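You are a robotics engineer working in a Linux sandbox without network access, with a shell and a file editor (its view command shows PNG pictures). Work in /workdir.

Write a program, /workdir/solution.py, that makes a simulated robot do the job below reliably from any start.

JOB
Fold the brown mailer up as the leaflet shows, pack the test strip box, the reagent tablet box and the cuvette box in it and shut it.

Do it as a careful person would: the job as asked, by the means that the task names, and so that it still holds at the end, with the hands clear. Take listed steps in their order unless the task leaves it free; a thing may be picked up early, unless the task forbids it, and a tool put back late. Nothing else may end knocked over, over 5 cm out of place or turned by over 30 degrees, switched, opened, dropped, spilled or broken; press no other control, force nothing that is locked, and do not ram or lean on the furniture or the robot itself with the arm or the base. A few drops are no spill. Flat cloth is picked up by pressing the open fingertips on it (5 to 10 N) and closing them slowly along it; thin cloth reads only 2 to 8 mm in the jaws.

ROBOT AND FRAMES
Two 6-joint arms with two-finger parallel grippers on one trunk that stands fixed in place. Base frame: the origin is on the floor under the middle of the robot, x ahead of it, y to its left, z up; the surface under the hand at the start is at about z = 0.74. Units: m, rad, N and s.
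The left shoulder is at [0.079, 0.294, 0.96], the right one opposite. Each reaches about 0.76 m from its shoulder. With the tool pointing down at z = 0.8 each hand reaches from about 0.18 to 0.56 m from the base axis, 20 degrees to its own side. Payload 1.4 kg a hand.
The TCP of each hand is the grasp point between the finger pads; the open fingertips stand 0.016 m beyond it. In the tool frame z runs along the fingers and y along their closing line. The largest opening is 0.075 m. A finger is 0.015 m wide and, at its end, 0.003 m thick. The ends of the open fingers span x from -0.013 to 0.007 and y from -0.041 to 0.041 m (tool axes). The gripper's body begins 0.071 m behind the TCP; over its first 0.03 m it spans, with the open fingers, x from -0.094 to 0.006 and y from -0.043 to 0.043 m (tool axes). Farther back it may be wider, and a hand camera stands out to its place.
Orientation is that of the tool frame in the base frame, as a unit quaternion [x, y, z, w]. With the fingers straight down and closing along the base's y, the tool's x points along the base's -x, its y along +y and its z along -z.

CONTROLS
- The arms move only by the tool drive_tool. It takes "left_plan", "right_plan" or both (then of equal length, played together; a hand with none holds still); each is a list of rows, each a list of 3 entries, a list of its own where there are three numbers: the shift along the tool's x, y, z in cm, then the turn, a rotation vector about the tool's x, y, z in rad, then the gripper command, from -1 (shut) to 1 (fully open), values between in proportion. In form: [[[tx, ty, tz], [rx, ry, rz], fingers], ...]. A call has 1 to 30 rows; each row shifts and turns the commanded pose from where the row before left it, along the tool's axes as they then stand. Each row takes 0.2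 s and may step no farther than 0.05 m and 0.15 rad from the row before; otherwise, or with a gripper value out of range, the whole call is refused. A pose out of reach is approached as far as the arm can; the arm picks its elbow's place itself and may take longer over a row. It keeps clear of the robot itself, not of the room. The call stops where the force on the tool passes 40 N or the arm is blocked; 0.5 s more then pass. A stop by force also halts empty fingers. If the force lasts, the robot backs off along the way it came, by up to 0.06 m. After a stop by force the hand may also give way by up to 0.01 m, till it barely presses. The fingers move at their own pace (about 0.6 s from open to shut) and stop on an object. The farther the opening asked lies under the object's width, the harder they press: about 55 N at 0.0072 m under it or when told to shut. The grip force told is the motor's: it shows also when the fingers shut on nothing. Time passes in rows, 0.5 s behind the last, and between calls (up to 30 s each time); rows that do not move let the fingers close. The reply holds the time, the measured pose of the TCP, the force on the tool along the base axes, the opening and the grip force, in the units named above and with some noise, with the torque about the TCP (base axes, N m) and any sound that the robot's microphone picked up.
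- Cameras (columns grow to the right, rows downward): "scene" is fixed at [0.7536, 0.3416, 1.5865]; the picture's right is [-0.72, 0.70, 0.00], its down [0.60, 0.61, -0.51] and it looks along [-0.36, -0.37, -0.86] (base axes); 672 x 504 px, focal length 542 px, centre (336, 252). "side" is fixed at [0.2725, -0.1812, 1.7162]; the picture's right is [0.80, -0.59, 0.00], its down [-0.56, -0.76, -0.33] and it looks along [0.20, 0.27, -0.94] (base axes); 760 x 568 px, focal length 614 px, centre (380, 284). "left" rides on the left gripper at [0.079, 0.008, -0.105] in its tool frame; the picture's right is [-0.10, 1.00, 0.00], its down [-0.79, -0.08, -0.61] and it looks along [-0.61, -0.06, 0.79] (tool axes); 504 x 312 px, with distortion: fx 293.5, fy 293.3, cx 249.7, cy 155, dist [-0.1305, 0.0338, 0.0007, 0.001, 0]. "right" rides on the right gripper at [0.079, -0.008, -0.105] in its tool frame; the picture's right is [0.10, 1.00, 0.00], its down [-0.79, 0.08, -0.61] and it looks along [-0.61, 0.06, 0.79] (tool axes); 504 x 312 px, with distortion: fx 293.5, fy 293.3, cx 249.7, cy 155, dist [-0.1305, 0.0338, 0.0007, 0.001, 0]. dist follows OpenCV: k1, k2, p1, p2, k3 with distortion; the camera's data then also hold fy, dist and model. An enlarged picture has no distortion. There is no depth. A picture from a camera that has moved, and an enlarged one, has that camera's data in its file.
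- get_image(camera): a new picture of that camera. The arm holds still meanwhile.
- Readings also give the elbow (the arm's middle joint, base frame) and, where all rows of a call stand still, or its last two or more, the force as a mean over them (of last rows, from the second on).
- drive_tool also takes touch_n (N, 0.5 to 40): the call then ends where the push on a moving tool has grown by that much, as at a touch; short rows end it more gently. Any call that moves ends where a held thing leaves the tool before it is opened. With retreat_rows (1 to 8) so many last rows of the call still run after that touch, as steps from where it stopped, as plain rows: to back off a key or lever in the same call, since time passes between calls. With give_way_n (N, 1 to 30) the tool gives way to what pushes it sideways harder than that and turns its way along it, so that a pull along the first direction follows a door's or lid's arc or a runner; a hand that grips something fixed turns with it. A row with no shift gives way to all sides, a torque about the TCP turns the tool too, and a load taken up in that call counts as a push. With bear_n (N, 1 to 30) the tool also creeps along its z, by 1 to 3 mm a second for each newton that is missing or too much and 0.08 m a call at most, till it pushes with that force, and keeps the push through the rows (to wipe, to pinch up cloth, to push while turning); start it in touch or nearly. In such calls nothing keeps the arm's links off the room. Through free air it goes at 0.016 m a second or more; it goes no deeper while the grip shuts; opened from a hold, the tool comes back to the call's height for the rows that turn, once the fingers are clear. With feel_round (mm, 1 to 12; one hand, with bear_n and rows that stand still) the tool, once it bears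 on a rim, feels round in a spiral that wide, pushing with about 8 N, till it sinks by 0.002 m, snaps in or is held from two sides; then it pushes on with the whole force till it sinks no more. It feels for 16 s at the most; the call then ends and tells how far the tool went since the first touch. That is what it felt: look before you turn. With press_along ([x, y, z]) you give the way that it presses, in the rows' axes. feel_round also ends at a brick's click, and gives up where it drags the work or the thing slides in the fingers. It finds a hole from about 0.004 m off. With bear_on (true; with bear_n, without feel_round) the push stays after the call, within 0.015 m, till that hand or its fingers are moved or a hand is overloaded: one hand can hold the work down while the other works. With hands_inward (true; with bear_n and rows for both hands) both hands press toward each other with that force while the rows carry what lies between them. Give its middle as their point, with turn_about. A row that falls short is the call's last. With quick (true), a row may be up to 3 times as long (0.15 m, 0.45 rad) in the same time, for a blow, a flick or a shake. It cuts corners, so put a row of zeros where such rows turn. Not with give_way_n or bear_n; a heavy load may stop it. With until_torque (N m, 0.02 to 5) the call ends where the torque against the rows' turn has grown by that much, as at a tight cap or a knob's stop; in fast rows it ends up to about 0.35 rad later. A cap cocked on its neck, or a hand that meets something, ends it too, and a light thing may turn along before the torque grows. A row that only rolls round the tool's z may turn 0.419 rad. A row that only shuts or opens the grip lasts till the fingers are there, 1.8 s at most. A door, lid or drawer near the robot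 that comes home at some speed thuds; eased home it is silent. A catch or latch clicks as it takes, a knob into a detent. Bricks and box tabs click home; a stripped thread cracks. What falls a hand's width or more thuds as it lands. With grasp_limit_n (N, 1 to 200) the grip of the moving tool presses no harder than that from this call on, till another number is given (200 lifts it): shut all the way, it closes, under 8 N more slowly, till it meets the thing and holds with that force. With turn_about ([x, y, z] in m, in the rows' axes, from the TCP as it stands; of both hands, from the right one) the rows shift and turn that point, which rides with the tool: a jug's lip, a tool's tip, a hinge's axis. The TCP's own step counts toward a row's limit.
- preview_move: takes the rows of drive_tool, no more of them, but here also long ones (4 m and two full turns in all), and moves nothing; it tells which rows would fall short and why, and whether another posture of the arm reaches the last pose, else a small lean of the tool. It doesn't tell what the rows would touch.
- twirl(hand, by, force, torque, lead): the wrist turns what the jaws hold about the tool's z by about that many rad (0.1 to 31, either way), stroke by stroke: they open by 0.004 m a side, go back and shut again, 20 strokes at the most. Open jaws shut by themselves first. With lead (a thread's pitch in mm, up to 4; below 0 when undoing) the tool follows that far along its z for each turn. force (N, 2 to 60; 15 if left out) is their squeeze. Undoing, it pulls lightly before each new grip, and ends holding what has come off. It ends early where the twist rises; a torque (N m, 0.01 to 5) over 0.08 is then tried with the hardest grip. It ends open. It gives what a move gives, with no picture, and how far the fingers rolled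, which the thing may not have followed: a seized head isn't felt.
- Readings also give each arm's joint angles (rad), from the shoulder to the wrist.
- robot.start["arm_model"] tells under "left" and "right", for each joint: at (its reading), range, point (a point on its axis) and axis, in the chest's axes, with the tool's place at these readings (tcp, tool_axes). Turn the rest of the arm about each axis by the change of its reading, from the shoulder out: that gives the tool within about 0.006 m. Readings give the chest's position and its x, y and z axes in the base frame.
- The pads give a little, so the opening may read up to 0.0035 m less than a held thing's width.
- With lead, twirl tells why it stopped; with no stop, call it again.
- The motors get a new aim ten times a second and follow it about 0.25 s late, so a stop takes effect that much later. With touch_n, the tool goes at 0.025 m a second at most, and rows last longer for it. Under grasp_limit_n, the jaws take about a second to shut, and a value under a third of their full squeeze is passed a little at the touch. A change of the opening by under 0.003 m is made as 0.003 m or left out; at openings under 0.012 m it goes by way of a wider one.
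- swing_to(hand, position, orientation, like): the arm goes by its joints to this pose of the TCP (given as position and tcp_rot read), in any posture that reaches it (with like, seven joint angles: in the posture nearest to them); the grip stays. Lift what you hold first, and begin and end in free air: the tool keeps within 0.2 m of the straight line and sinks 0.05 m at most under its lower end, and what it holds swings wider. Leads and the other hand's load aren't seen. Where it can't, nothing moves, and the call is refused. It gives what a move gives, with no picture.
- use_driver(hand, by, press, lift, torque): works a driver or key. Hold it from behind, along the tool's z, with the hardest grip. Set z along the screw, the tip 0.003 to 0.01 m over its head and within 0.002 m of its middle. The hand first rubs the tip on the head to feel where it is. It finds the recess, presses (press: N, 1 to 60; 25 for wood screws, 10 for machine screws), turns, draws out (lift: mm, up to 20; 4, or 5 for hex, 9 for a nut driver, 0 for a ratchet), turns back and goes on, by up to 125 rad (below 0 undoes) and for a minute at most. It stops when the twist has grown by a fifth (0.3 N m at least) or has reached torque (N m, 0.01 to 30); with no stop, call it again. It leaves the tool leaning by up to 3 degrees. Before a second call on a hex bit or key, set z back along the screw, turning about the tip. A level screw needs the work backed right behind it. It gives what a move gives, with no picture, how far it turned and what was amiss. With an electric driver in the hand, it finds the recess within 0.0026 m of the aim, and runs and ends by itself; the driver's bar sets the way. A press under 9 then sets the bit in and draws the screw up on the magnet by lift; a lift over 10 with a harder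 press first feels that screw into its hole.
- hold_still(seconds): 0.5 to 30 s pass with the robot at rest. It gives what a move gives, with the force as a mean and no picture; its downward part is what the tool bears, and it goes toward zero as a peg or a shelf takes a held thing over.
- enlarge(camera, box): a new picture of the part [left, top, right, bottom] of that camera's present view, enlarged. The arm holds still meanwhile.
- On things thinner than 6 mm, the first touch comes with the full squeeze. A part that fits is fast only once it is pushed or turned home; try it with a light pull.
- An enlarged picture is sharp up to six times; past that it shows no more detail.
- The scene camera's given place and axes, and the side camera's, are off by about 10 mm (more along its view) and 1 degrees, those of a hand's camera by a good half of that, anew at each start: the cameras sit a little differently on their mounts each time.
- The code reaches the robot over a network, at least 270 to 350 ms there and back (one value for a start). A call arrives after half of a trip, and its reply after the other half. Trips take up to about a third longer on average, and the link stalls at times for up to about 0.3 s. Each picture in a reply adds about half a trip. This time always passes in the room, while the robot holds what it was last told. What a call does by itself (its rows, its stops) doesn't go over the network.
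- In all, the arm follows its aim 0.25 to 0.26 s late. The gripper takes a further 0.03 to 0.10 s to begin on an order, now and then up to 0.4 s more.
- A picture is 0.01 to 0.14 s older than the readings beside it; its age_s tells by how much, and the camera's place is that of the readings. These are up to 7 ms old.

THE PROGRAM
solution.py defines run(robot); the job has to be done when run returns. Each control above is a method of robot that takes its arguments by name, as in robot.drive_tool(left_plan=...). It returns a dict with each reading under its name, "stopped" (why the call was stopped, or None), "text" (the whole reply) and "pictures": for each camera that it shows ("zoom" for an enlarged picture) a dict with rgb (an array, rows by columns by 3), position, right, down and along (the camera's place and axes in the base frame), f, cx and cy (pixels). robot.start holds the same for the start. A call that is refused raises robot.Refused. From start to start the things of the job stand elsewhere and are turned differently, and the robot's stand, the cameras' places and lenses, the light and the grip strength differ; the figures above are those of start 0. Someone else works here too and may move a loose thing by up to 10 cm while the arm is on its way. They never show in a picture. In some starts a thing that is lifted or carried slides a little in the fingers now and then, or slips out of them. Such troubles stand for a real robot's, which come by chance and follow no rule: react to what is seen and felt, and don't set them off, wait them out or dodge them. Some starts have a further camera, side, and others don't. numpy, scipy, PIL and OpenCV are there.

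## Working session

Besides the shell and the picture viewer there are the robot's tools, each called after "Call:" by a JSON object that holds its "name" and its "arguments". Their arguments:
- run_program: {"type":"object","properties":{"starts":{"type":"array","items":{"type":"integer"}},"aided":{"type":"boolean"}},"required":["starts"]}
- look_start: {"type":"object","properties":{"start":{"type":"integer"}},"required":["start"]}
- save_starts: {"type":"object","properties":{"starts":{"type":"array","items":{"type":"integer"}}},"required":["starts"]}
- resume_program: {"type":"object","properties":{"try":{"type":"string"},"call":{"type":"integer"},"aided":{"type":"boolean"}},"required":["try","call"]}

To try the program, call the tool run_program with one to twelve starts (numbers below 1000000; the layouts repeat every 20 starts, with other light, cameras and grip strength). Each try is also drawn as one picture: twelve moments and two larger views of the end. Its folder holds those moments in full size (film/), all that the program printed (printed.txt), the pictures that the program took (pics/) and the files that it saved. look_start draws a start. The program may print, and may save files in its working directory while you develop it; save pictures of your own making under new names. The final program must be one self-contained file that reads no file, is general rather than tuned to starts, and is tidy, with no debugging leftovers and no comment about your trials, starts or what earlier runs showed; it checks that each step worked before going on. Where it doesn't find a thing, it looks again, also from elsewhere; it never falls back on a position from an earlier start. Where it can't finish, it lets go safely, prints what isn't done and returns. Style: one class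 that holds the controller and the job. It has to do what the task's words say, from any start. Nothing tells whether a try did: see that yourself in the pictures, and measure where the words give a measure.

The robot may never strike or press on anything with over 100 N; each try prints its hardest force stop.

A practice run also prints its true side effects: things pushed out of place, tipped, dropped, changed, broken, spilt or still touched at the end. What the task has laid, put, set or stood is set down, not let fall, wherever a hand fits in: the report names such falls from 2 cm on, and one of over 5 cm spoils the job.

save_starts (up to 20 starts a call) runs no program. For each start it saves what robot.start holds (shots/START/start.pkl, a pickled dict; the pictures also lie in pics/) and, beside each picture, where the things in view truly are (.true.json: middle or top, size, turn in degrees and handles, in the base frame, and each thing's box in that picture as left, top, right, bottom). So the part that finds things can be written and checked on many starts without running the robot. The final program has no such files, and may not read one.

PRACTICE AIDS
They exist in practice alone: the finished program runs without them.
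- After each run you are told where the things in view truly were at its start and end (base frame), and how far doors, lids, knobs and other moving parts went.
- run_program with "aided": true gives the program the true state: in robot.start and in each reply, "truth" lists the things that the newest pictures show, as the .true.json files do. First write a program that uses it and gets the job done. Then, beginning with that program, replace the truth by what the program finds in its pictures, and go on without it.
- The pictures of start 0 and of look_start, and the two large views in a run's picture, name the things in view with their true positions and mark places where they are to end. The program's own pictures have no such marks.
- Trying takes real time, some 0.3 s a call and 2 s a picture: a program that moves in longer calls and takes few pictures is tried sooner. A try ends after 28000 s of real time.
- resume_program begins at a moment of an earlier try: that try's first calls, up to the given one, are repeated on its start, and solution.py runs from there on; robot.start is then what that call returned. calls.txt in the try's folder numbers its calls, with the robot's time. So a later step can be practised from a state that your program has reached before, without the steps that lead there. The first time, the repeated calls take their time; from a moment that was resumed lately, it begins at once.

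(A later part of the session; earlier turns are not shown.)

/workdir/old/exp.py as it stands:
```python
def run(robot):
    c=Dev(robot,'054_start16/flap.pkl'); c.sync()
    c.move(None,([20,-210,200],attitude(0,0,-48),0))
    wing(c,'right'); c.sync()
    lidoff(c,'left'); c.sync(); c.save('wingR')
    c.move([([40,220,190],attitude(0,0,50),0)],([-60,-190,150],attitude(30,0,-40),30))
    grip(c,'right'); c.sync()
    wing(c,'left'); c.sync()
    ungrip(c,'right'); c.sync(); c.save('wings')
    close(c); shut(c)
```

```bash
cd /workdir; cut -c1-200 runs/088*/log.txt; grep -v survey: runs/089*/log.txt | cut -c1-150 | sed -E 's/rfe=90.*lbe=90//'
```

```text
  #316 nudge_back_wall:1289 |l [92 79 39] e[-0.2 -1.   1.1] F[-2  1  3] g0.0 > front=87 rfe=88 lfe=90 back=80 rbe=90 lbe=87 lw=9 lid=6
  #317 nudge_back_wall:1290 |l [55 80 40] e[-4.6 -0.5  0.4] F[1 2 1] g0.0 > front=88 back=92 U=-2
  #318 nudge_back_wall:1291 |l [ 81 167  60] e[ 0.9 -2.5  0.4] F[-4 -3  1] g0.0 > back=88
  #319 roll_over:1305 |l [ -7 251  12] e[-1.3  0.9  1.1] F[-2 -1  2] g0.0 |r [-52 -58  47] e[ 1.3 -0.5 -1.4] F[ 1  1 -1] g2.4 > front=87 ro=3 back=86 floor=6 U=0
  #320 roll_over:1309 |l [ -8 205   9] e[-1.9 -0.4  0. ] F[ 2  2 -2] g0.0 > 
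  #321 roll_over:1310 |r [-55 -57  31] e[-1.2 -3.2 -2.3] F[-1 -1 17] g2.4 > front=91 ro=1 lt=5 li=4 lo=9 floor=0
  #322 roll_over:1311 |l [ -7 119  81] e[-1.4 -1.4  2.9] F[ 2  1 -2] g61.0 > lt=7 li=6 lo=84 lbe=88 lw=12
P {'front': 91.1, 'rfe': 87.6, 'lfe': 89.8, 'lt': 7.0, 'li': 6.1, 'lo': 83.7, 'back': 85.6, 'rbe': 89.6, 'lbe': 88.1, 'lw': 11.7, 'lid': 5.9}
  #325 roll_over:1313 |l [-10  89  70] e[-4.  -2.1  3. ] F[1 3 3] g54.0 > lt=29 li=13 lo=90 lbe=90
P {'front': 91.1, 'rfe': 87.6, 'lfe': 90.0, 'lt': 28.7, 'li': 13.1, 'lo': 90.4, 'back': 85.6, 'rbe': 89.6, 'lbe': 90.1, 'lw': 11.7, 'lid': 5.9}
  #328 roll_over:1313 |l [-10  89  54] e[-3.7 -0.2 -0.7] F[-2  2  5] g42.5 > lt=82 li=19 lo=87 lbe=94
P {'front': 91.1, 'rfe': 87.6, 'lfe': 89.9, 'lt': 82.3, 'li': 19.3, 'lo': 87.1, 'back': 85.6, 'rbe': 89.6, 'lbe': 94.4, 'lw': 11.7, 'lid': 5.9}
  #331 roll_over:1313 |l [-11  88  26] e[-4.9  8.9 -2.1] F[-1  1  2] g46.3 > lt=85 li=63 lo=88 back=83 lbe=89
P {'front': 91.2, 'rfe': 87.6, 'lfe': 89.9, 'lt': 85.1, 'li': 62.8, 'lo': 88.4, 'back': 82.6, 'rbe': 89.6, 'lbe': 89.2, 'lw': 11.7, 'lid': 5.9}
  #334 roll_over:1313 |l [-10  88  19] e[-4.2  9.1 -0.8] F[-2  0  2] g46.3 > li=66
P {'front': 91.1, 'rfe': 87.6, 'lfe': 89.9, 'lt': 85.8, 'li': 66.1, 'lo': 88.5, 'back': 82.8, 'rbe': 89.6, 'lbe': 89.2, 'lw': 11.7, 'lid': 5.9}
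== 16 fold the flap: call 430 t 794 real 2
  #431 lid_held:1250 |l [ 49  72 121] e[-2.9  0.2  2.3] F[0 1 2] g39.7 > front=90 rfe=90 lfe=90 ro=90 rt=80 lo=90 ri=99 back=89 lt=80 rbe=90 li=99 lbe
  #432 lid_held:1251 |l [ 50  72 121] e[-1.6 -0.4  2.3] F[0 0 1] g2.3 > lw=3 lid=2 U=-1
  #433 lid_held:1254 |l [ 53  72 121] e[-1.5 -0.2  2.6] F[-4  0  0] g2.3 > 
  #434 fold_flap:1364 |r [ 91  -1 212] e[ 1.6 -0.9  3.9] F[0 0 1] g0.0 > 
  #435 fold_flap:1365 |r [ 47   0 206] e[-11.8  -0.5  -4.4] F[6 1 2] g0.0 > flap=7
  #436 fold_flap:1365 |r [ 33   0 203] e[-2.3 -0.4 -3. ] F[7 0 4] g0.0 > flap=20 V=1 TH=-2
  #437 fold_flap:1365 |r [ 28   0 199] e[3.1 0.1 1.3] F[6 0 6] g0.0 > flap=28
  #438 fold_flap:1365 |r [ 27   0 195] e[6.1 0.6 3.3] F[5 0 6] g0.0 > flap=32
  #439 fold_flap:1365 |r [ 26   1 194] e[8.1 1.1 4.8] F[4 0 6] g0.0 > flap=35
  #440 fold_flap:1365 |r [ 26   1 190] e[11.7  2.1  6.5] F[4 1 7] g0.0 > flap=38
  #441 fold_flap:1365 |r [ 24   1 188] e[15.4  3.  11. ] F[ 5 -1  7] g0.0 > flap=40
  #442 fold_flap:1365 |r [ 24   2 184] e[19.7  4.2 14.4] F[6 0 9] g0.0 > flap=45
  #443 fold_flap:1365 |r [ 19   2 178] e[20.3  5.3 14.9] F[7 2 7] g0.0 > flap=62
  #444 fold_flap:1365 |r [ 18   1 174] e[22.3  6.1 18.9] F[6 2 6] g0.0 > flap=71 U=-3
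  #445 fold_flap:1365 |r [ 17   1 173] e[23.5  6.7 21.2] F[7 2 4] g0.0 > flap=73
  #446 fold_flap:1365 |r [ 16   0 166] e[20.3  5.8 18.5] F[2 1 7] g0.0 > flap=91
  #447 fold_flap:1365 |r [ -1  -7 141] e[ 2.8 -1.5 -0.1] F[1 0 4] g0.0 > flap=121
  #448 wait > 
  #449 fold_flap:1367 |r [ 20 -63 265] e[-1.2  0.8 -0.2] F[5 1 1] g0.0 > flap=71 U=1 TH=-0
  #450 fold_flap:1368 |r [  19 -211  199] e[-0.7 -0.5 -0.6] F[-3  1 -1] g0.0 > 
  #451 lid_held:1257 |l [ 55 169 153] e[1.1 2.7 0.2] F[-4 -2  1] g24.4 > lw=8
S #462 [395.5  -4.3   3. ] err [-0.4  0.4 -0.5] front=90  lw=8(13) lid=3(6) fla
== 17 fold the left wing: call 462 t 850 real 200
  #463 front_wall_held:1230 |r [-55 -54  34] e[-1.1  0.4  0.5] F[1 0 2] g36.0 > 
  #464 front_wall_held:1231 |r [-55 -55  33] e[-0.9 -0.6 -0.2] F[-3 -1  2] g2.3 > 
  #465 front_wall_held:1234 |r [-58 -57  31] e[-2.5 -2.8 -2.3] F[ 2  1 15] g2.3 > floor=2
S #471 [394.5  -5.9   2.1] err [-1.4 -1.3 -1.4] front=90  lw=8(13) lid=3(9)
  #472 fold_wing:1381 |l [ 68 130 114] e[1.8 1.2 2. ] F[0 1 1] g0.0 > U=1 TH=1
  #473 fold_wing:1382 |l [ 41 124 109] e[-8.6 -0.6 -0.9] F[3 2 0] g0.0 > lw=12
  #474 fold_wing:1382 |l [ 36 122 109] e[-6.4 -1.1 -0.4] F[ 4  2 -2] g0.0 > back=90 lw=17
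  #475 fold_wing:1382 |l [ 29 118 109] e[-5.4 -2.1  0.5] F[ 4  3 -1] g0.0 > lw=22
  #476 fold_wing:1382 |l [ 25 114 109] e[-3.  -1.7  1. ] F[4 3 0] g0.0 > lw=27
  #477 fold_wing:1382 |l [ 22 110 109] e[-0.5 -0.3  1.8] F[ 2  3 -1] g0.0 > front=91 lw=36 lid=12 floor=4 V=1
  #478 fold_wing:1382 |l [ 21 103 109] e[ 2.  -0.6  2.4] F[5 4 0] g0.0 > lw=49 lid=13
  #479 fold_wing:1382 |l [ 20  96 108] e[4.1 0.1 1.5] F[3 6 0] g0.0 > lw=74 lid=10
  #480 fold_wing:1382 |l [ 15  87 108] e[ 0.2 -1.2  2.2] F[ 3  3 -2] g0.0 > front=89 lw=99 lid=5 floor=2
  #481 fold_wing:1382 |l [ 17  78 111] e[ 1.3 -2.   4.4] F[ 2  4 -2] g0.0 > lw=113 lid=3
  #482 fold_wing:1382 |l [ 20  71 112] e[ 2.4 -1.4  5. ] F[ 1  2 -2] g0.0 > lw=124
  #483 fold_wing:1382 |l [ 25  65 112] e[ 3.7 -0.7  4.8] F[-2  1  0] g0.0 > lw=136
  #484 fold_wing:1383 |l [ 34  60 112] e[5.8 1.2 4.1] F[1 1 1] g0.0 > front=88 lw=148 lid=2 floor=0
  #485 fold_wing:1383 |l [ 38  53 108] e[5.3 1.7 2.9] F[-4  2  1] g0.0 > lw=158
  #486 wait > 
  #487 fold_wing:1385 |l [ 22 179 163] e[-0.6  0.3 -1.5] F[ 0  1 -2] g0.0 > back=89 lw=93
  #488 front_wall_held:1238 |r [ -60 -101   99] e[-0.8 -0.4  0.8] F[ 0  1 -3] g30.4 > lid=3 V=-1
S #499 [395.2  -6.4   2.2] err [-0.7  0.2 -0.3] front=89  lw=93 lid=3 flap=70
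== 18 fold the right wing: call 499 t 911 real 431
  #500 front_wall_held:1230 |l [-54  55  31] e[ 0.8  0.9 -2.4] F[-2  1  2] g36.5 > 
  #501 front_wall_held:1231 |l [-53  55  31] e[ 1.7  0.6 -2.3] F[ 2 -1  1] g2.3 > U=2
  #502 front_wall_held:1234 |l [-56  58  29] e[-0.6  3.8 -4.1] F[ 2 -2  6] g2.3 > floor=2
S #508 [396.   -3.1   2.4] err [ 0.1  1.6 -0.1] front=89  lw=92 lid=3 flap=70
  #509 fold_wing:1381 |r [  72 -125  113] e[-3.1 -1.1  0.8] F[ 4 -1 -2] g0.0 > V=-2
  #510 fold_wing:1382 |r [  50 -124  110] e[-8.4 -0.3 -0.9] F[ 5  0 -1] g0.0 > 
  #511 fold_wing:1382 |r [  42 -124  110] e[-7.2  1.  -0.1] F[ 6 -1 -2] g0.0 > front=90 rw=5
  #512 fold_wing:1382 |r [  35 -122  110] e[-5.3  1.   0.5] F[ 8 -2 -2] g0.0 > rw=9
  #513 fold_wing:1382 |r [  31 -118  109] e[-2.   1.8  0.3] F[ 4 -2  1] g0.0 > rw=13
  #514 fold_wing:1382 |r [  27 -114  111] e[1.7 0.2 2. ] F[ 8 -3 -1] g0.0 > front=91 rw=18
  #515 fold_wing:1382 |r [  22 -107  110] e[2.4 0.6 1.5] F[ 5 -5 -1] g0.0 > rw=37
  #516 fold_wing:1382 |r [ 21 -99 110] e[ 5.  -0.2  1.9] F[ 5 -5  1] g0.0 > rw=57
  #517 fold_wing:1382 |r [ 16 -91 108] e[ 2.1 -0.3  0.1] F[ 2 -3 -1] g0.0 > rw=90
  #518 fold_wing:1382 |r [ 14 -81 110] e[-0.   0.6  1.8] F[ 6 -2 -2] g0.0 > front=89 rw=106
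  #519 fold_wing:1382 |r [ 19 -72 110] e[2.3 0.8 2.3] F[ 4 -2 -2] g0.0 > rw=121
  #520 fold_wing:1382 |r [ 25 -65 111] e[3.8 0.3 2.6] F[-3 -2  1] g0.0 > rw=135 floor=0
  #521 fold_wing:1383 |r [ 32 -59 110] e[ 5.5 -0.8  2. ] F[-5 -1  1] g0.0 > rw=149
  #522 fold_wing:1383 |r [ 36 -52 109] e[ 5.4 -1.   1.9] F[ 2 -2 -1] g0.0 > lid=2 rw=158
  #523 wait > 
  #524 fold_wing:1385 |r [  22 -179  164] e[ 0.4  0.3 -1.7] F[ 5 -2 -1] g0.0 > rw=93
  #525 front_wall_held:1238 |l [-61  99  98] e[-2.  -2.3 -0.3] F[ 1  0 -3] g30.2 > lid=3 V=0
S #536 [395.1  -2.    3. ] err [ 0.2  0.6 -0.6] front=89  lw=92 lid=3 rw=93 fla
== 19 shut the lid: call 536 t 974 real 669
  #537 shut:1404 |l [64 18 42] e[-0.9  2.7  0.5] F[ 5  0 -3] g0.0 |r [ 47  15 191] e[0.6 0.  0.2] F[-6 -5 -2] g28.1 > 
  #538 shut:1409 |r [ 40  11 165] e[-6.2 -3.9 -3.7] F[1 0 5] g28.4 > lid=5 flap=98
  #539 shut:1409 |r [ 23  11 161] e[-11.5  -3.6  -7. ] F[4 3 4] g23.2 > back=90 lid=12 flap=100
  #540 shut:1409 |r [ 14  12 160] e[-8.3 -3.1 -5.8] F[6 4 3] g23.2 > lid=15 flap=92
  #541 shut:1409 |r [  5  12 158] e[-3.2 -3.3 -3.7] F[5 2 2] g23.2 > lid=18 flap=89 U=-1 V=-2
  #542 shut:1409 |r [ -9  12 150] e[-1.5 -2.8 -2.9] F[3 1 4] g23.5 > lid=27 flap=83
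  #543 shut:1409 |r [-23  12 136] e[-2.8 -2.7 -2.5] F[3 1 4] g27.8 > lid=38 flap=80
  #544 shut:1410 |l [59 17 43] e[-0.9  2.4  1.2] F[ 3  0 -1] g0.0 > 
  #545 shut:1411 |r [-30  13 125] e[-3.1 -2.3 -2.3] F[2 1 3] g30.7 > lid=45
  #546 shut:1411 |r [-28  13 127] e[-3.3 -3.6 -2.1] F[-2 -2  2] g30.7 > lid=44
  #547 shut:1411 |r [-30  13 118] e[-3.2 -4.8 -3.4] F[2 1 2] g34.8 > lid=47 flap=89
  #548 shut:1411 |r [-26  14 112] e[-0.6 -5.5 -2.6] F[0 1 1] g37.4 > flap=105
  #549 shut:1411 |r [-25  13 107] e[-0.9 -6.8 -1.5] F[-2 -1  3] g36.5 > flap=112
  #550 shut:1411 |r [-20  14 103] e[-0.5 -7.5 -0.9] F[-6 -2  4] g33.6 > lid=50 flap=121 U=1
  #551 shut:1411 |r [-20  14  97] e[ 2.1 -7.7  0.3] F[-2 -2  5] g33.9 > lid=54 flap=124 V=0
  #552 shut:1411 |r [-21  15  95] e[ 2.8 -7.6 -0.8] F[-1 -2  5] g33.9 > lid=55
  #553 shut:1411 |r [-22  15  93] e[ 6.9 -7.2  1.1] F[ 0 -1  5] g34.2 > lid=56
  #554 shut:1411 |r [-23  16  92] e[ 9.  -6.3  1.5] F[0 0 4] g34.2 > 
  #555 shut:1411 |r [-25  16  92] e[10.2 -5.3  1.6] F[1 2 3] g34.2 > lid=58
  #558 shut:1411 |r [-24  17  92] e[17.2 -3.6  6.6] F[1 0 0] g30.7 > flap=129
  #559 shut:1411 |r [-31  18  89] e[15.3 -1.6  7.2] F[3 1 3] g31.0 > lid=60 flap=126 U=-4
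  #560 shut:1411 |r [-32  17  89] e[15.2 -0.2  8. ] F[3 3 1] g31.0 > 
  #561 shut:1414 |r [-34  14  80] e[ 1.1 -0.9 -0.9] F[-2 -2  3] g36.5 > lid=69 flap=110 U=-1
  #562 shut:1414 |r [-38  14  76] e[ 0.2 -0.7 -2.1] F[0 0 2] g39.1 > lid=77 flap=100
  #563 shut:1414 |r [-39  14  71] e[ 1.  -0.7 -2.6] F[-2 -2  2] g39.1 > lid=84 flap=95
  #564 shut:1414 |r [-38  14  68] e[ 1.3 -0.6 -1.7] F[-3 -2  2] g39.1 > lid=88 flap=92
  #565 shut:1414 |r [-38  14  65] e[ 1.6 -0.9 -1.9] F[-3 -1  2] g39.1 > lid=91 flap=88
  #566 wait > 
  #567 shut:1420 |l [ 90 218 102] e[-0.1 -1.6  1.5] F[-5 -2  1] g0.0 |r [ -70 -107  167] e[-0.7 -2.2 -1. ] F[3 2 0] g39.1 > 
  #568 wait > 
S #579 [393.8  -1.8   3.2] err [-0.1  0.9 -0.4] front=89  lw=92 lid=91(87) rw=9
== 20 take the hands away: call 579 t 1050 real 885
  #580 withdraw:1428 |l [300 199 230] e[ 0.2 -1.  -0.4] F[-3 -1 -3] g74.8 |r [ 301 -200  229] e[ 0.6 -0.3 -1.5] F[2 0 0] g75.1 > 
== end: call 580 t 1053 real 889
E test strip box [   4.5   60.  -179.6] 0.751 0
E reagent tablet box [ 7.4  3.7 -0.6] 0.752 0
E cuvette box [ -0.9 -54.9  -0.6] 0.751 0
```

```bash
cd /workdir; ls; cat build.sh; cat exp.py; cat p4_job.py
```

```text
__pycache__
boxds.py
build.sh
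bx.py
cal1.py
cal2.py
cal3.py
cal4.py
cal5.py
cal6.py
cal7.py
cal8.py
cal9.py
dev.py
dr.py
exp.py
g.py
geo.py
k.py
l.sh
l2.sh
lib0.py
log.sh
montage.py
mos.py
mos2.py
off.py
old
p1_geom.py
p2_vision.py
p3_ctrl.py
p4_job.py
pics
pr.py
reach.py
rect.py
rect2.py
rep.py
rl.py
ro.py
runs
sh.py
shots
show.sh
solution.py
st.py
start0
t.py
t1.py
t2.py
t3.py
t4.py
t5.py
top.py
v
vis.py
#!/bin/bash
cd /workdir; cat p1_geom.py p2_vision.py p3_ctrl.py p4_job.py dev.py ${1:-exp.py} > solution.py; python3 -m py_compile solution.py
def snap(d,*cams):
    for c in cams: d.robot.get_image(camera=c)
class A(Dev):
    def drive(s,hand,way,**o):
        if isinstance(way,list) and len(way)==11:
            for w in way: super().drive(hand,w,**o)
        else: super().drive(hand,way,**o)
class B(Dev):
    def drive(s,hand,way,**o):
        super().drive(hand,way,**o)
        if hand=='left' and o.get('step') in (10,15) and isinstance(way,list) and way[0][0][0]<-3:
            log('P',{short(k):round(v,1) for k,v in s.tfolds().items() if abs(v)>1}); snap(s,'right','left')
def run(robot):
    if robot.start['time']>700:
        A(robot,'085_start122/ck16').go()
    else:
        d=B(robot,('085_start134',315)); d.clicks=0
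        d.roll_over('left')

    def get_ready(self):
        """Finds the blank, calibrates both arms on it and measures the free table."""
        views = [self.view_of(name, picture) for name, picture in self.robot.start['pictures'].items()]
        for posture in OVERVIEW:
            score, self.place = find_blank(views + self.look_from([posture], place=BASE) + [self.look('scene')])
            if score > 0.3 and any(self.calibrate() < most for most in (4, 5, 9)):
                self.free_depth = free_depth(self.look_from(OVERVIEW[:2], place=BASE), self.place)
                return
            views = []
        raise Trouble('the flat blank was not found')

    # ---- The small boxes

    def side_of(self, place):
        return 'left' if place[1] > 0 else 'right'

    def in_mailer_frame(self, place):
        return np.r_[(about(Z, -self.place[2]) @ (place - self.place))[:2], place[2] - self.place[2]]

    def rest(self):
        with contextlib.suppress(Interrupted):
            self.move(**{hand: stance(hand, *WATCH[0]) for hand in HANDS}, place=self.viewpoint())

    def close_look(self, name, place):
        """The place of a box as seen from close above, or None if it is not about there."""
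        hand, used = self.side_of(place), 0
        for least in (0.85, 0.78, 0.7):
            stations = (backed(self.box_grip(place, SIDE[hand] * heading, lean, OPEN), 115)
                        for lean in (-17, 0, -33, 15, -45) for heading in (0, -45, 45, -90))
            for station in list(itertools.islice(filter(partial(self.can_reach, hand), stations), used + 1))[-1:]:
                with contextlib.suppress(Interrupted):
                    self.drive(hand, [station] * 2, place=BASE)
            score, seen = next(((score, seen) for score, seen in find_boxes(self.look(hand), name)
                                if score > 0.6 and np.linalg.norm((seen - place)[:2]) < 130), (0, place))
            in_middle = np.linalg.norm((seen - place)[:2]) < 25
            if in_middle and score > least:
                return seen
            place, used = seen, used + in_middle
        return None

    def search(self):
        """For each box the likely places on the table, the likeliest first."""
        self.rest()
        views = self.look_from(SEARCH, place=BASE)
        self.rest()
        self.free_sides, places = free_sides(views), {}
        for name in BOXES:
            found = [(score, place) for view in views for score, place in find_boxes(view, name)
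                     if score > 0.55 and (place[0] < self.free_depth - 15 or abs(place[1]) > 240)]
            places[name] = [place for _, place in distinct(found)]
        return places

    def locate(self, name):
        """Looks for a box where it was last, then all over the table."""
        guesses = [self.boxes[name]] if name in self.boxes else []
        for _ in range(3):
            for guess in guesses[:4]:
                place = self.close_look(name, guess)
                if place is not None:
                    self.boxes[name] = place
                    return place
            found = self.search()
            self.boxes = {**{key: places[0] for key, places in found.items() if places}, **self.boxes}
            guesses = found[name]
        raise Trouble(f'the {name} was not found')

    def box_grip(self, place, heading, lean, opening=0, lift=0):
        """The station that holds a box across its width, with the wrist leaning along its length."""
        yaw = about(Z, heading)
        return np.array([*place[:2], 6 + lift]) + yaw @ U * lean / 4, yaw @ attitude(0, lean, 0), opening

    def grips(self, hand, place, leans):
        """The headings and leans at which a hand can take a box."""
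        heading = (place[2] + 90) % 180 - 90
        return [(turned, lean) for lean in leans for turned in (heading, heading - np.copysign(180, heading))
                if all(self.can_reach(hand, self.box_grip(place, turned, lean, lift=lift)) for lift in (0, 70))]

    def pick_up(self, hand, name, heading, lean):
        place, width = self.boxes[name], BOXES[name][1]
        self.drive(hand, [self.box_grip(place, heading, lean, width + 24, lift) for lift in (70, 25, 0)],
                   place=BASE, step=25)
        self.drive(hand, [self.box_grip(place, heading, lean)] * 6, place=BASE, grasp_limit_n=16)
        if abs(self.gap(hand) - width) > 5:
            raise Interrupted(f'the {name} was missed')

    def carry(self, hand, name, way, place):
        """Carries a box along these stations and sets it down at the last."""
        try:
            self.drive(hand, way, place=place, step=25)
        finally:
            self.boxes[name] = np.r_[self.pose(hand, BASE)[0][:2], 0]
        width = self.gap(hand)
        if width < BOXES[name][1] - 6:
            raise Interrupted(f'the {name} slipped out')
        loose = (*way[-1][:2], width + 6)
        self.drive(hand, [loose] * 3 + [shifted(loose, 25 * Z), shifted(loose, [-5, 0, 90])], place=place,
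                   step=25, grasp_limit_n=200)

    def slide_nearer(self, name):
        """Slides a box that cannot be gripped where it lies toward the middle of the hand's reach."""
        place = self.boxes[name]
        hand, top = self.side_of(place), np.r_[place[:2], BOXES[name][2] - 1]
        way = np.r_[430 - place[0], SIDE[hand] * 330 - place[1], 0]
        way *= min(1, 100 / np.linalg.norm(way))
        for heading, lean in itertools.product((-90, 0), (0, -20, 15, -35, 28, -50)):
            tool = attitude(SIDE[hand] * heading, lean, 0)
            if all(self.can_reach(hand, (tip, tool)) for tip in (top, top + 45 * Z, top + way)):
                self.drive(hand, [(top + z * Z, tool, 0) for z in (45, 6, 1)], place=BASE, step=25)
                self.drive(hand, [(tip, tool, 0, -6 * Z) for tip in (top, top + way, top + way)]
                           + [(top + way + z * Z, tool, 0) for z in (3, 45)], place=BASE, step=12)
                self.boxes[name] = place + way
                return
        raise Trouble(f'the {name} is out of reach')

    def park(self, name, tried=0):
        """Moves a box to a free spot at the side of the table, with its length along x."""
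        place = self.boxes[name]
        hand = self.side_of(place)
        others = [other[:2] for key, other in self.boxes.items() if key != name]
        spots = [np.array([x, SIDE[hand] * PARKED, 0]) for x in (380, 490, 430, 350, 460, 520, 335, 550)]
        leans = np.roll((-17, 0, -33, 15), -(tried // 2))
        plans = ((grip, spot) for grip in self.grips(hand, place, leans) for spot in spots
                 if all(np.linalg.norm(spot[:2] - other) > 92 for other in others)
                 and (0, grip[1]) in self.grips(hand, spot, grip[1:]))
        grip, spot = next(plans, (None, None))
        if not grip:
            return self.slide_nearer(name)
        self.pick_up(hand, name, *grip)
        self.carry(hand, name, [self.box_grip(place, *grip, lift=30), self.box_grip(spot, 0, grip[1], lift=30),
                                self.box_grip(spot, 0, grip[1], lift=6), self.box_grip(spot, 0, grip[1])], BASE)

    def clear_work_area(self):
        """Makes sure that no box lies where the blank or the hands will pass."""
        for name in BOXES:
            for tried in range(7):
                if abs(self.locate(name)[1]) > PARKED - 35:
                    break
                try:
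                    self.park(name, tried)
                except Interrupted:
                    self.let_go()
            else:
                raise Trouble(f'the {name} could not be moved aside')
        self.rest()

    def put_in(self, name, slot, tries):
        place = self.locate(name)
        hand = self.side_of(place)
        grip = next(iter(self.grips(hand, place, [-33])), None)
        if next(tries) == 3 or not grip:
            return self.park(name)
        self.pick_up(hand, name, *grip)
        rot, tilt = frame_of(self.place)[0], about(U, slot / 6)

        def over(v, lift, tilted=np.eye(3)):
            tip, tool, _ = self.box_grip((4, v), 0, -33, lift=lift)
            return rot @ tip + [*self.place[:2], 0], rot @ tilted @ tool, 0

        beside = SIDE[hand] * 200
        self.carry(hand, name, [self.box_grip(place, *grip, lift=30), over(beside, 30), over(beside * 0.8, 88),
                                *(over(slot, lift + abs(slot) / 18, tilt) for lift in (85, 30, 12, CARD))], BASE)

    def is_packed(self, name):
        u, v, _ = self.in_mailer_frame(self.boxes[name])
        return abs(u) < 60 and abs(v) < 130 and max(share_inside(view, name, self.place) for view in self.views) > 0.35

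    # ---- The front and back walls

    def drag(self, goal, u, v):
        """Slides the mailer to goal under the fingertips, which press on it at u and at v on each side."""
        count = int(max(np.linalg.norm((goal - self.place)[:2]) / 10, abs(goal[2] - self.place[2]) / 4)) + 2
        ways, ends = {}, {}
        for hand, k in SIDE.items():
            path = [about(Z, place[2]) @ [u, k * v, 2] + [place[0], place[1], 0]
                    for place in np.linspace(self.place, goal, count)]
            tool = about(Z, (self.place[2] + goal[2]) / 2) @ attitude(k * 60, -6, k * 10)
            push = 12 * (0.35 * (path[-1] - path[0]) / (np.linalg.norm(path[-1] - path[0]) + 1) - Z)
            ways[hand] = ([(path[0] + z * Z, tool, 0) for z in (60, 6, 1)] + [(path[0], tool, 0, -12 * Z)]
                          + [(tip, tool, 0, push) for tip in path])
            ends[hand] = ways[hand][-1]
        self.move(**ways, place=BASE)
        short = {hand: (ends[hand][0] - self.pose(hand, BASE)[0]) * [1, 1, 0] for hand in HANDS}
        self.move(**{hand: [(tip + 1.5 * short[hand], tool, 0, push)] * 2 + [(tip, tool, 0, -12 * Z)]
                     + [(tip + z * Z, tool, 0) for z in (2, 50)] for hand, (tip, tool, _, push) in ends.items()},
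                  place=BASE)
        self.place = goal

    def bring_to(self, least, most):
        """Sets the mailer straight in front of the robot, with its middle between these x."""
        def there():
            (x, y, yaw), slack = self.place, next(slacks)
            return least - slack < x < most + slack and abs(y) < 15 + slack and abs(yaw) < 4.5 + slack

        slacks, spot = iter((0, 0, 1, 2, 4, 6)), (80, 120) if self.folds['back'] < 5 else (-10, 135)
        self.attempt(partial(self.drag, np.array([max(most - 8, (least + most) / 2), 0, 0]), *spot), there, tries=5)

    def prise(self, wall, squeezes):
        """Lifts a flat wall a little: one finger holds its crease down, the other takes its edge up."""
        outward = U if wall == 'back' else -U

        def lever(angle, span=56, press=32, share=0.0, opening=0):
            rot, shift = panel_frames({wall: angle})[wall]
            tool = rot @ turn(np.cross(Z, outward) * 3 / span) @ attitude(-90)
            across, force = closing_line(tool, rot @ outward), -press * Z
            edge = rot @ ((115.5 if opening else 112.5) * outward + 104 * V) + shift
            return (edge - 1.2 * Z - across * span / 2, tool, opening,
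                    np.r_[force, np.cross(across * span * (share - 0.5), force)])

        down, up = self.holder(0, 0, attitude(0, 0, -38), 24)
        ready = lever(0, 64, 0, opening=64)
        self.move([shifted(ready, 40 * Z), shifted(ready, 12 * Z)], down[0])
        self.move(right=down[:-1])
        self.drive('left', [shifted(ready, 4 * Z), shifted(ready, 1.5 * Z), lever(0, 64, share=0.35, opening=64)], step=5)
        self.drive('left', [lever(0, 57, share=0.25)] * 6, grasp_limit_n=next(squeezes))
        for angle in (5, 10, 15, 20, 26, 32, 38, 38, 38, 26, 15):
            if self.gap('left') < 48:
                raise Interrupted(f'the {wall} wall slipped from the finger')
            self.drive('left', lever(angle), spin=4)
        loose = lever(15, 62, 0, opening=self.gap('left') + 7)
        self.move([(*lever(15)[:2], loose[2], -20 * Z)] * 2 + [loose], down[-1], grasp_limit_n=200)
        for _ in range(3):  # rocking frees a finger that is wedged in the slit beside the ear
            self.drive('left', [(backed(loose, distance)[0], about(U, rock) @ loose[1])
                                for rock, distance in ((0, 3), (12, 4), (-12, 6), (12, 8), (0, 14))], spin=6)
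            if self.reading['left_wrist_force'][2] > -6:
                break
        self.drive('left', backed(loose, 50))
        self.move(right=up)

    def holder(self, u, v, tool, press, pull=0):
        """The stations that bring shut fingertips down to hold the card, and those that lift them."""
        on = (np.array([u, v, 2.0]), tool, 0)
        return ([backed(on, 50), shifted(on, 6 * Z), shifted(on, Z), (*on, -press / 2 * Z), (*on, [pull, 0, -press])],
                [shifted(on, 2 * Z), shifted(on, 10 * Z), backed(on, 50)])

    def lift_back(self):
        """Takes the lid's left wing between the open fingers and swings the back wall half up."""
        def fork(angle, push=0, out=0):
            tool, rot = about(-V, 15 + angle / 4) @ attitude(0, 0, 60), about(-V, angle)
            edge = [54, 138.5 + out, CARD / 2] + rot @ [131, 0, -CARD / 2]
            return (edge + 16 * tool[:, 2] - 6 * tool[:, 0] + 15 * closing_line(tool, Z), tool, 30,
                    push * rot @ [0, -0.4, 1])

        down, up = self.holder(-5, -30, attitude(90, -20, -30), 20)
        start = self.folds['back'] - 2.5
        self.move(stance('left', (140, 190, 90), (-45, 0, 30), 30), down[0])
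        self.move(fork(start, out=35), down)
        self.move(fork(start), step=15)
        self.move([fork(angle, 2.2) for angle in np.linspace(start + 9, 110, 10)], step=20)
< truncated lines 328-371 >
...angle in (143, 147, 147)], step=5)
        self.wait(6)
        self.move([stick(135, 85, 0, 20), stick(125, 140, 0, 20), stick(110, 195, 0, 20), stick(95, 220, -20, 30, 20),
                   stick(80, 220, -30, 35, 15), stick(80, 220, -30, 35, -25)], step=25)
        self.move(stance('left', (40, 170, 260), (-45, -10, 30)), up)

    def raise_wall(self, wall, span, action, least, outcome, tries=3):
        """Sets the mailer within this span of x and works on a wall till it stands at least so steep."""
        def lift():
            self.bring_to(*span)
            action()
        self.attempt(lift, lambda: self.folds[wall] > least, outcome, tries=tries)

    # ---- The ears and the side walls

    def vise(self, hand, opening=0, press=0, wall=None, tilt=0):
        """The station of a hand that pinches the front wall; tilt raises the mailer's far side so much."""
        k = SIDE[hand]
        bend = about(V, (self.folds['front'] if wall is None else wall) - 90)
        tip = [-54, k * 54, CARD / 2] + bend @ (32 * Z)
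        pivot = k * (98 if self.folds[hand + ' outer'] > 45 else 228) * V
        roll = about(U, -k * np.degrees(tilt / (abs(pivot[1]) + 228)))
        return roll @ (tip - pivot) + pivot, roll @ bend @ attitude(-k * 90, 0, k * 36), opening, -press * Z

    @contextlib.contextmanager
    def front_wall_held(self, hand):
        wide = self.vise(hand, 36)
        self.drive(hand, [backed(wide, 70), backed(wide, 35), wide])
        self.drive(hand, [self.vise(hand)] * 4)
        if not self.pinches_card(hand):
            raise Interrupted('the front wall was missed')
        self.drive(hand, [self.vise(hand, wall=88, press=press) for press in (5, 14)])
        self.folds['front'] = 88
        yield
        loose = self.vise(hand, 30, wall=87)
        self.drive(hand, [self.vise(hand, wall=88), loose, loose, backed(loose, 80)])

    @contextlib.contextmanager
    def lid_held(self, hand, wall=90, press=0):
        """Pinches the lid from the side, over its wing, and holds it in line with the back wall."""
        def jaws(opening, angle=wall, press=0):
            bend = about(V, 90 - angle)
            tip, tool = stance(hand, (0, 72, 117), (-90, 0, 70))[:2]
            return [54, 0, CARD / 2] + bend @ tip, bend @ tool, opening, -press * Z

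        found = self.folds['back'] + self.folds['lid'] / 2
        wide = jaws(40, found)
        self.drive(hand, [shifted(backed(wide, 110), [-40, 0, 20]), backed(wide, 100), backed(wide, 40), wide])
        self.drive(hand, [jaws(0, found)] * 4)
        if not self.pinches_card(hand):
            raise Interrupted('the lid was missed')
        self.drive(hand, jaws(0, press=press))
        self.folds['lid'] = 0
        yield
        self.drive(hand, [jaws(0)] + [jaws(24)] * 3 + [backed(jaws(24), 100)])

    def fold_ear(self, hand, wall):
        name = f'{hand} {wall} ear'
        u, angles = (88, (80, -30, 33)) if wall == 'back' else (-88, (72, 2, 30))
        tool = stance(hand, 0, angles)[1]

        def stick(angle, off=5, push=0):
            tip, inward = on_panel(name, [u, SIDE[hand] * 133, -off], {**self.folds, name: angle})
            return tip, tool, 0, push * inward

        start = min(self.folds[name], 40)
        behind = stick(start, 26)
        self.drive(hand, [backed(behind, 90), backed(behind, 40), behind])
        self.drive(hand, [stick(angle, push=2.8) for angle in np.linspace(start, 142, 12)], step=12)
        self.wait(5)
        self.drive(hand, [stick(angle) for angle in (120, 100, 80, 62)] + [backed(stick(62), 90)], step=20)

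    def fold_in(self, hand, wall):
        """Folds an ear in while the other hand keeps the ear's wall from giving way."""
        def fold():
            with self.lid_held(other, 87, 4) if wall == 'back' else self.front_wall_held(other):
                self.fold_ear(hand, wall)

        name, other = f'{hand} {wall} ear', OTHER[hand]
        self.attempt(fold, lambda: self.folds[name] >= 55, {name: 86})

    def nudge_back_wall(self, hand):
        """Pushes the back wall upright from behind, so that its ear lies low."""
        def stick(u, v, z, push=0):
            return stance(hand, (u, v, z), (0, 0, 58), 0, -push * U)

        self.drive(hand, [stick(60, 200, 90), stick(92, 150, 50), stick(92, 80, 38)])
        self.drive(hand, [stick(66, 80, 40, 2), stick(60, 80, 40, 5), stick(60, 80, 40, 5)], step=10)
        self.drive(hand, [stick(80, 80, 40), stick(80, 170, 60)])

    def astride(self, hand, v, z, opening=0, press=0, lean=0):
        return stance(hand, (-6, v, z), (0, -28, lean), opening, -press * Z)

    def roll_over(self, hand):
        """Stands a side wall up and rolls its inner wall over the ears, ending astride of both."""
        k, other, way = SIDE[hand], OTHER[hand], []
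        for v, z, lean_u, lean_v, opening, push_v, push_z in SIDE_ROLL:
            tool = about(U, -k * lean_v) @ attitude(0, lean_u, 0)
            way.append(([-6, k * v, z] + k * tool[:, 1] * opening / 2, tool, opening, [0, k * push_v, push_z]))
        if not self.side_is_up(other):
            self.nudge_back_wall(hand)
        if self.folds[hand + ' outer'] < 15:
            self.move(**{hand: [shifted(way[0], [0, k * 45, 62]), shifted(way[0], [0, k * 45, 2])],
                         other: [self.vise(other, wall=90), self.vise(other, wall=92, tilt=40)]})
        else:
            self.drive(hand, [shifted(way[0], [0, k * 45, 62]), shifted(way[0], [0, k * 45, 2])])
        self.drive(hand, way[0])
        self.drive(other, [self.vise(other, wall=90), self.vise(other, wall=91, press=15)], step=5)
        self.drive(hand, way[1:6], step=15)
        for part in (way[6:8], way[8:10], way[10:12], way[12:]):
            self.drive(hand, part, step=10)

    def snap_in(self, hand):
        """Squeezes the inner wall against the outer one, then draws it down till its tabs click home."""
        astride = partial(self.astride, hand)
        self.drive(hand, [astride(86, 22, 32)] * 2)
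        for squeeze, lean in ((18, 0), (22, 3), (26, 6), (31, 8), (37, 10), (45, 10)):
            self.drive(hand, [astride(93, 23, lean=lean)] * 6, grasp_limit_n=squeeze)
            if self.gap(hand) < 11 + 0.4 * lean:
                break
        else:
            raise Interrupted('the inner wall would not go in')
        for z, press in ((23, 0), (22, 10), (20, 16), (17, 20), (14, 22), (11, 22)):
            if self.clicks < 2:
                self.drive(hand, [astride(94, z, 0, press)] * 2)
        self.drive(hand, [astride(94, self.pose(hand)[0][2] + 2)] * 2)
        self.drive(hand, [astride(94, 14, 20)] * 2, grasp_limit_n=200)
        self.drive(hand, backed(astride(95, 10, 22), 100))

    def side_is_up(self, hand):
        return self.folds[hand + ' outer'] > 75  # by itself it would spring half open

    def fold_side(self, hand):
        def fold():
            with self.front_wall_held(OTHER[hand]):
                self.survey(hands=[hand])
                if self.side_is_up(hand):
                    self.drive(hand, [backed(self.astride(hand, 90, 22, 36), distance) for distance in (90, 0)])
                else:
                    self.clicks = 0
                    self.roll_over(hand)
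                self.snap_in(hand)
            self.folds.update({f'{hand} back ear': 90, f'{hand} front ear': 90, 'back': 90})

        self.clicks = 0
        locked, sprung = ({f'{hand} {part}': angle for part, angle in zip(('outer', 'top', 'inner'), angles)}
                          for angles in ((90, 80, 99), (51, 54, 40)))
        self.attempt(fold, lambda: self.side_is_up(hand) and self.clicks > 0, locked, sprung)
        self.folds.update(locked)

    # ---- The lid

    def fold_flap(self):
        def stick(angle, off=5, push=0):
            tip, inward = on_panel('flap', [263, 0, -off], {**self.folds, 'flap': angle})
            lean = np.interp(angle, [0, 90, 130], [-5, -20, -35])
            return tip - 5 * U, attitude(90, lean, -45), 0, push * inward

        with self.lid_held('left'):
            start = np.clip(self.folds['flap'] - 10, 0, 30)
            behind = stick(start, 25)
            self.drive('right', [shifted(behind, [-30, -120, 30]), backed(behind, 45), behind])
            self.sweep('right', partial(stick, push=5.5), start, 116, self.rider('left', [54, 0, 167]))
            self.wait(5)
            self.drive('right', [stick(angle) for angle in (102, 84, 66, 47)] + [backed(stick(47), 90)], step=20)
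            self.drive('right', stance('right', (20, 210, 200), (0, 0, 48)))

    def fold_wing(self, hand):
        def stick(angle, off=5, push=0):
            tip, inward = on_panel(name, [163, SIDE[hand] * 124, -off], {**self.folds, name: angle})
            lean = np.interp(angle, [0, 60, 150], [10, 0, -14])
            return tip, stance(hand, 0, (78, lean, 50))[1], 0, push * inward

        name = hand + ' wing'
        with self.front_wall_held(OTHER[hand]):
            self.survey(hands=[hand])
            start = min(self.folds[name], 40)
            behind, drift = stick(start, 22), self.rider(OTHER[hand], [54, SIDE[hand] * 87, 110])
            self.drive(hand, [backed(behind, 110), backed(behind, 45), behind])
            self.drive(hand, [stick(angle, push=4.5) for angle in np.linspace(start, 135, 11)], step=12)
            self.sweep(hand, partial(stick, push=4), 135, 160, drift)
            self.wait(5)
            self.drive(hand, [stick(angle) for angle in (120, 100, 80, 62)] + [backed(stick(62), 90)], step=20)

    def shut(self):
        """Brings the lid down in the open fingers, tucks the flap in and presses the lid home."""
        def cradle(lid, flap, along, lean, push_u=0, push_z=0, slack=0):
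            folds, tool = {'back': 90, 'lid': lid, 'flap': flap}, attitude(90, lean, -25)
            across, on_flap = closing_line(tool, U), on_panel('flap', [220 + along, 15, 0], folds)[0]
            corner, inward = on_panel('lid', [220, 0, 0], folds)
            opening = (corner - on_flap) @ inward / (across @ inward) + slack
            return on_flap + across * opening / 2 + 2.5 * Z, tool, opening, [push_u, 0, push_z]

        def presser(lid, lean, push_u=0):
            tool, tip = attitude(90, lean, -25), on_panel('lid', [190, 15, -1], {'back': 90, 'lid': lid})[0]
            return tip - 19 * closing_line(tool, U) + 2.5 * Z, tool, 38, [push_u, 0, -6]

        def backstop(u=60, v=15, z=42, push=0):
            return stance('left', (u, v, z), (0, 0, 58), 0, -push * U)

        first = cradle(0, 100, 22, -4, 0, -7, 5)
        self.move([backstop(70, 230, 90), backstop(95, 150, 50), backstop(85), backstop(65)],
                  [([-40, -110, 230], *first[1:3]), shifted(first, [0, -10, 40]), shifted(first, 22 * Z)])
        for station in (first, *(cradle(lid, max(101 - lid, 74), 22, -4, push_u, push_z) for lid, push_u, push_z in (
                (5, -1.5, -8), (12, -1.5, -7), (20, -1, -5.5), (30, -0.8, -4), (40, -0.5, -3.5)))):
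            with contextlib.suppress(Slipped):
                self.move(right=station, step=5)
        self.move(backstop(push=0.5))
        self.guide('right', [cradle(*tuck) for tuck in TUCK])
        for press in ((74, -22, 2), (80, -8), (86, 3), (90, 8), (92.5, 9), (93.5, 9), (94.5, 9)):
            with contextlib.suppress(Slipped):
                self.move(right=[presser(*press)] * 2, step=4)
            if press[0] > 92 and self.pose('right')[0][2] < 65.6:
                break
        self.wait(6)
        self.pressed_home = self.pose('right')[0][2] < 70.5
        last = presser(92, 9)
        self.move([backstop(90, 60, 45), backstop(90, 220, 100)],
                  [shifted(last, 8 * Z), shifted(last, [-30, -120, 100])], step=15)
        self.wait(3)
        self.folds.update({'left wing': 90, 'right wing': 90, 'flap': 85})

    # ---- The job

    def withdraw(self):
        self.move(**{hand: stance(hand, *OVERVIEW[0], OPEN) for hand in HANDS}, place=BASE)

    def steps(self):
        """The job's steps in their order, each with what it does."""
        def farthest():
            return min(362, self.free_depth - 292)

        def prise(wall):
            most = farthest() if wall == 'back' else 366
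            self.raise_wall(wall, (most - 29, most), partial(self.prise, wall, itertools.cycle((25, 21, 27))), 8,
                            {'back': 14, 'floor': 13} if wall == 'back' else {'front': 14}, 6)

        def lift_back():
            self.raise_wall('back', (farthest() - 37, farthest() + 8), self.lift_back, 40,
                            {'back': 51, 'floor': 0, 'left wing': 10})

        def until(action, crease, least, outcome):
            return partial(self.attempt, action, lambda: self.folds[crease] > least, outcome)

        yield 'find the mailer', self.get_ready
        yield 'make room for folding', self.clear_work_area
        yield 'prise the back wall up', partial(prise, 'back')
        yield 'lift the back wall', lift_back
        yield 'prise the front wall up', partial(prise, 'front')
        yield 'fold the front wall', partial(self.raise_wall, 'front', (386, 402), self.overfold_front, 75,
                                             {'front': 88, 'left front ear': -12, 'right front ear': -12})
        yield 'fold the back wall', until(self.overfold_back, 'back', 74,
                                          {'back': 87, 'front': 72, 'left back ear': -12, 'right back ear': -12})
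        for wall in ('front', 'back'):
            for hand in HANDS:
                yield f'fold the {hand} {wall} ear in', partial(self.fold_in, hand, wall)
        for hand in HANDS:
            yield f'roll the {hand} wall', partial(self.fold_side, hand)
        for name, slot in zip(BOXES, (53, 0, -53)):
            yield f'pack the {name}', partial(self.attempt, partial(self.put_in, name, slot, itertools.count()),
                                              partial(self.is_packed, name), tries=6)
        yield 'fold the flap', until(self.fold_flap, 'flap', 45, {'flap': 64})
        for hand in HANDS:
            wing = hand + ' wing'
            yield f'fold the {wing}', until(partial(self.fold_wing, hand), wing, 60, {wing: 88})
        yield 'shut the lid', partial(self.attempt, self.shut, lambda: self.pressed_home and self.folds['lid'] > 82,
                                      {'lid': 90})
        yield 'take the hands away', self.withdraw

    def do_job(self):
        steps = list(self.steps())
        for number, (text, step) in enumerate(steps):
            try:
                step()
            except Exception as trouble:
                with contextlib.suppress(self.robot.Refused):
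                    self.let_go()
                print(f'Could not {text}: {trouble}. Not done:', ', '.join(text for text, _ in steps[number:]))
                return
            print(f'Done: {text}.')
        print('The mailer is folded, packed and shut.')


def run(robot):
    MailerPacker(robot).do_job()
```

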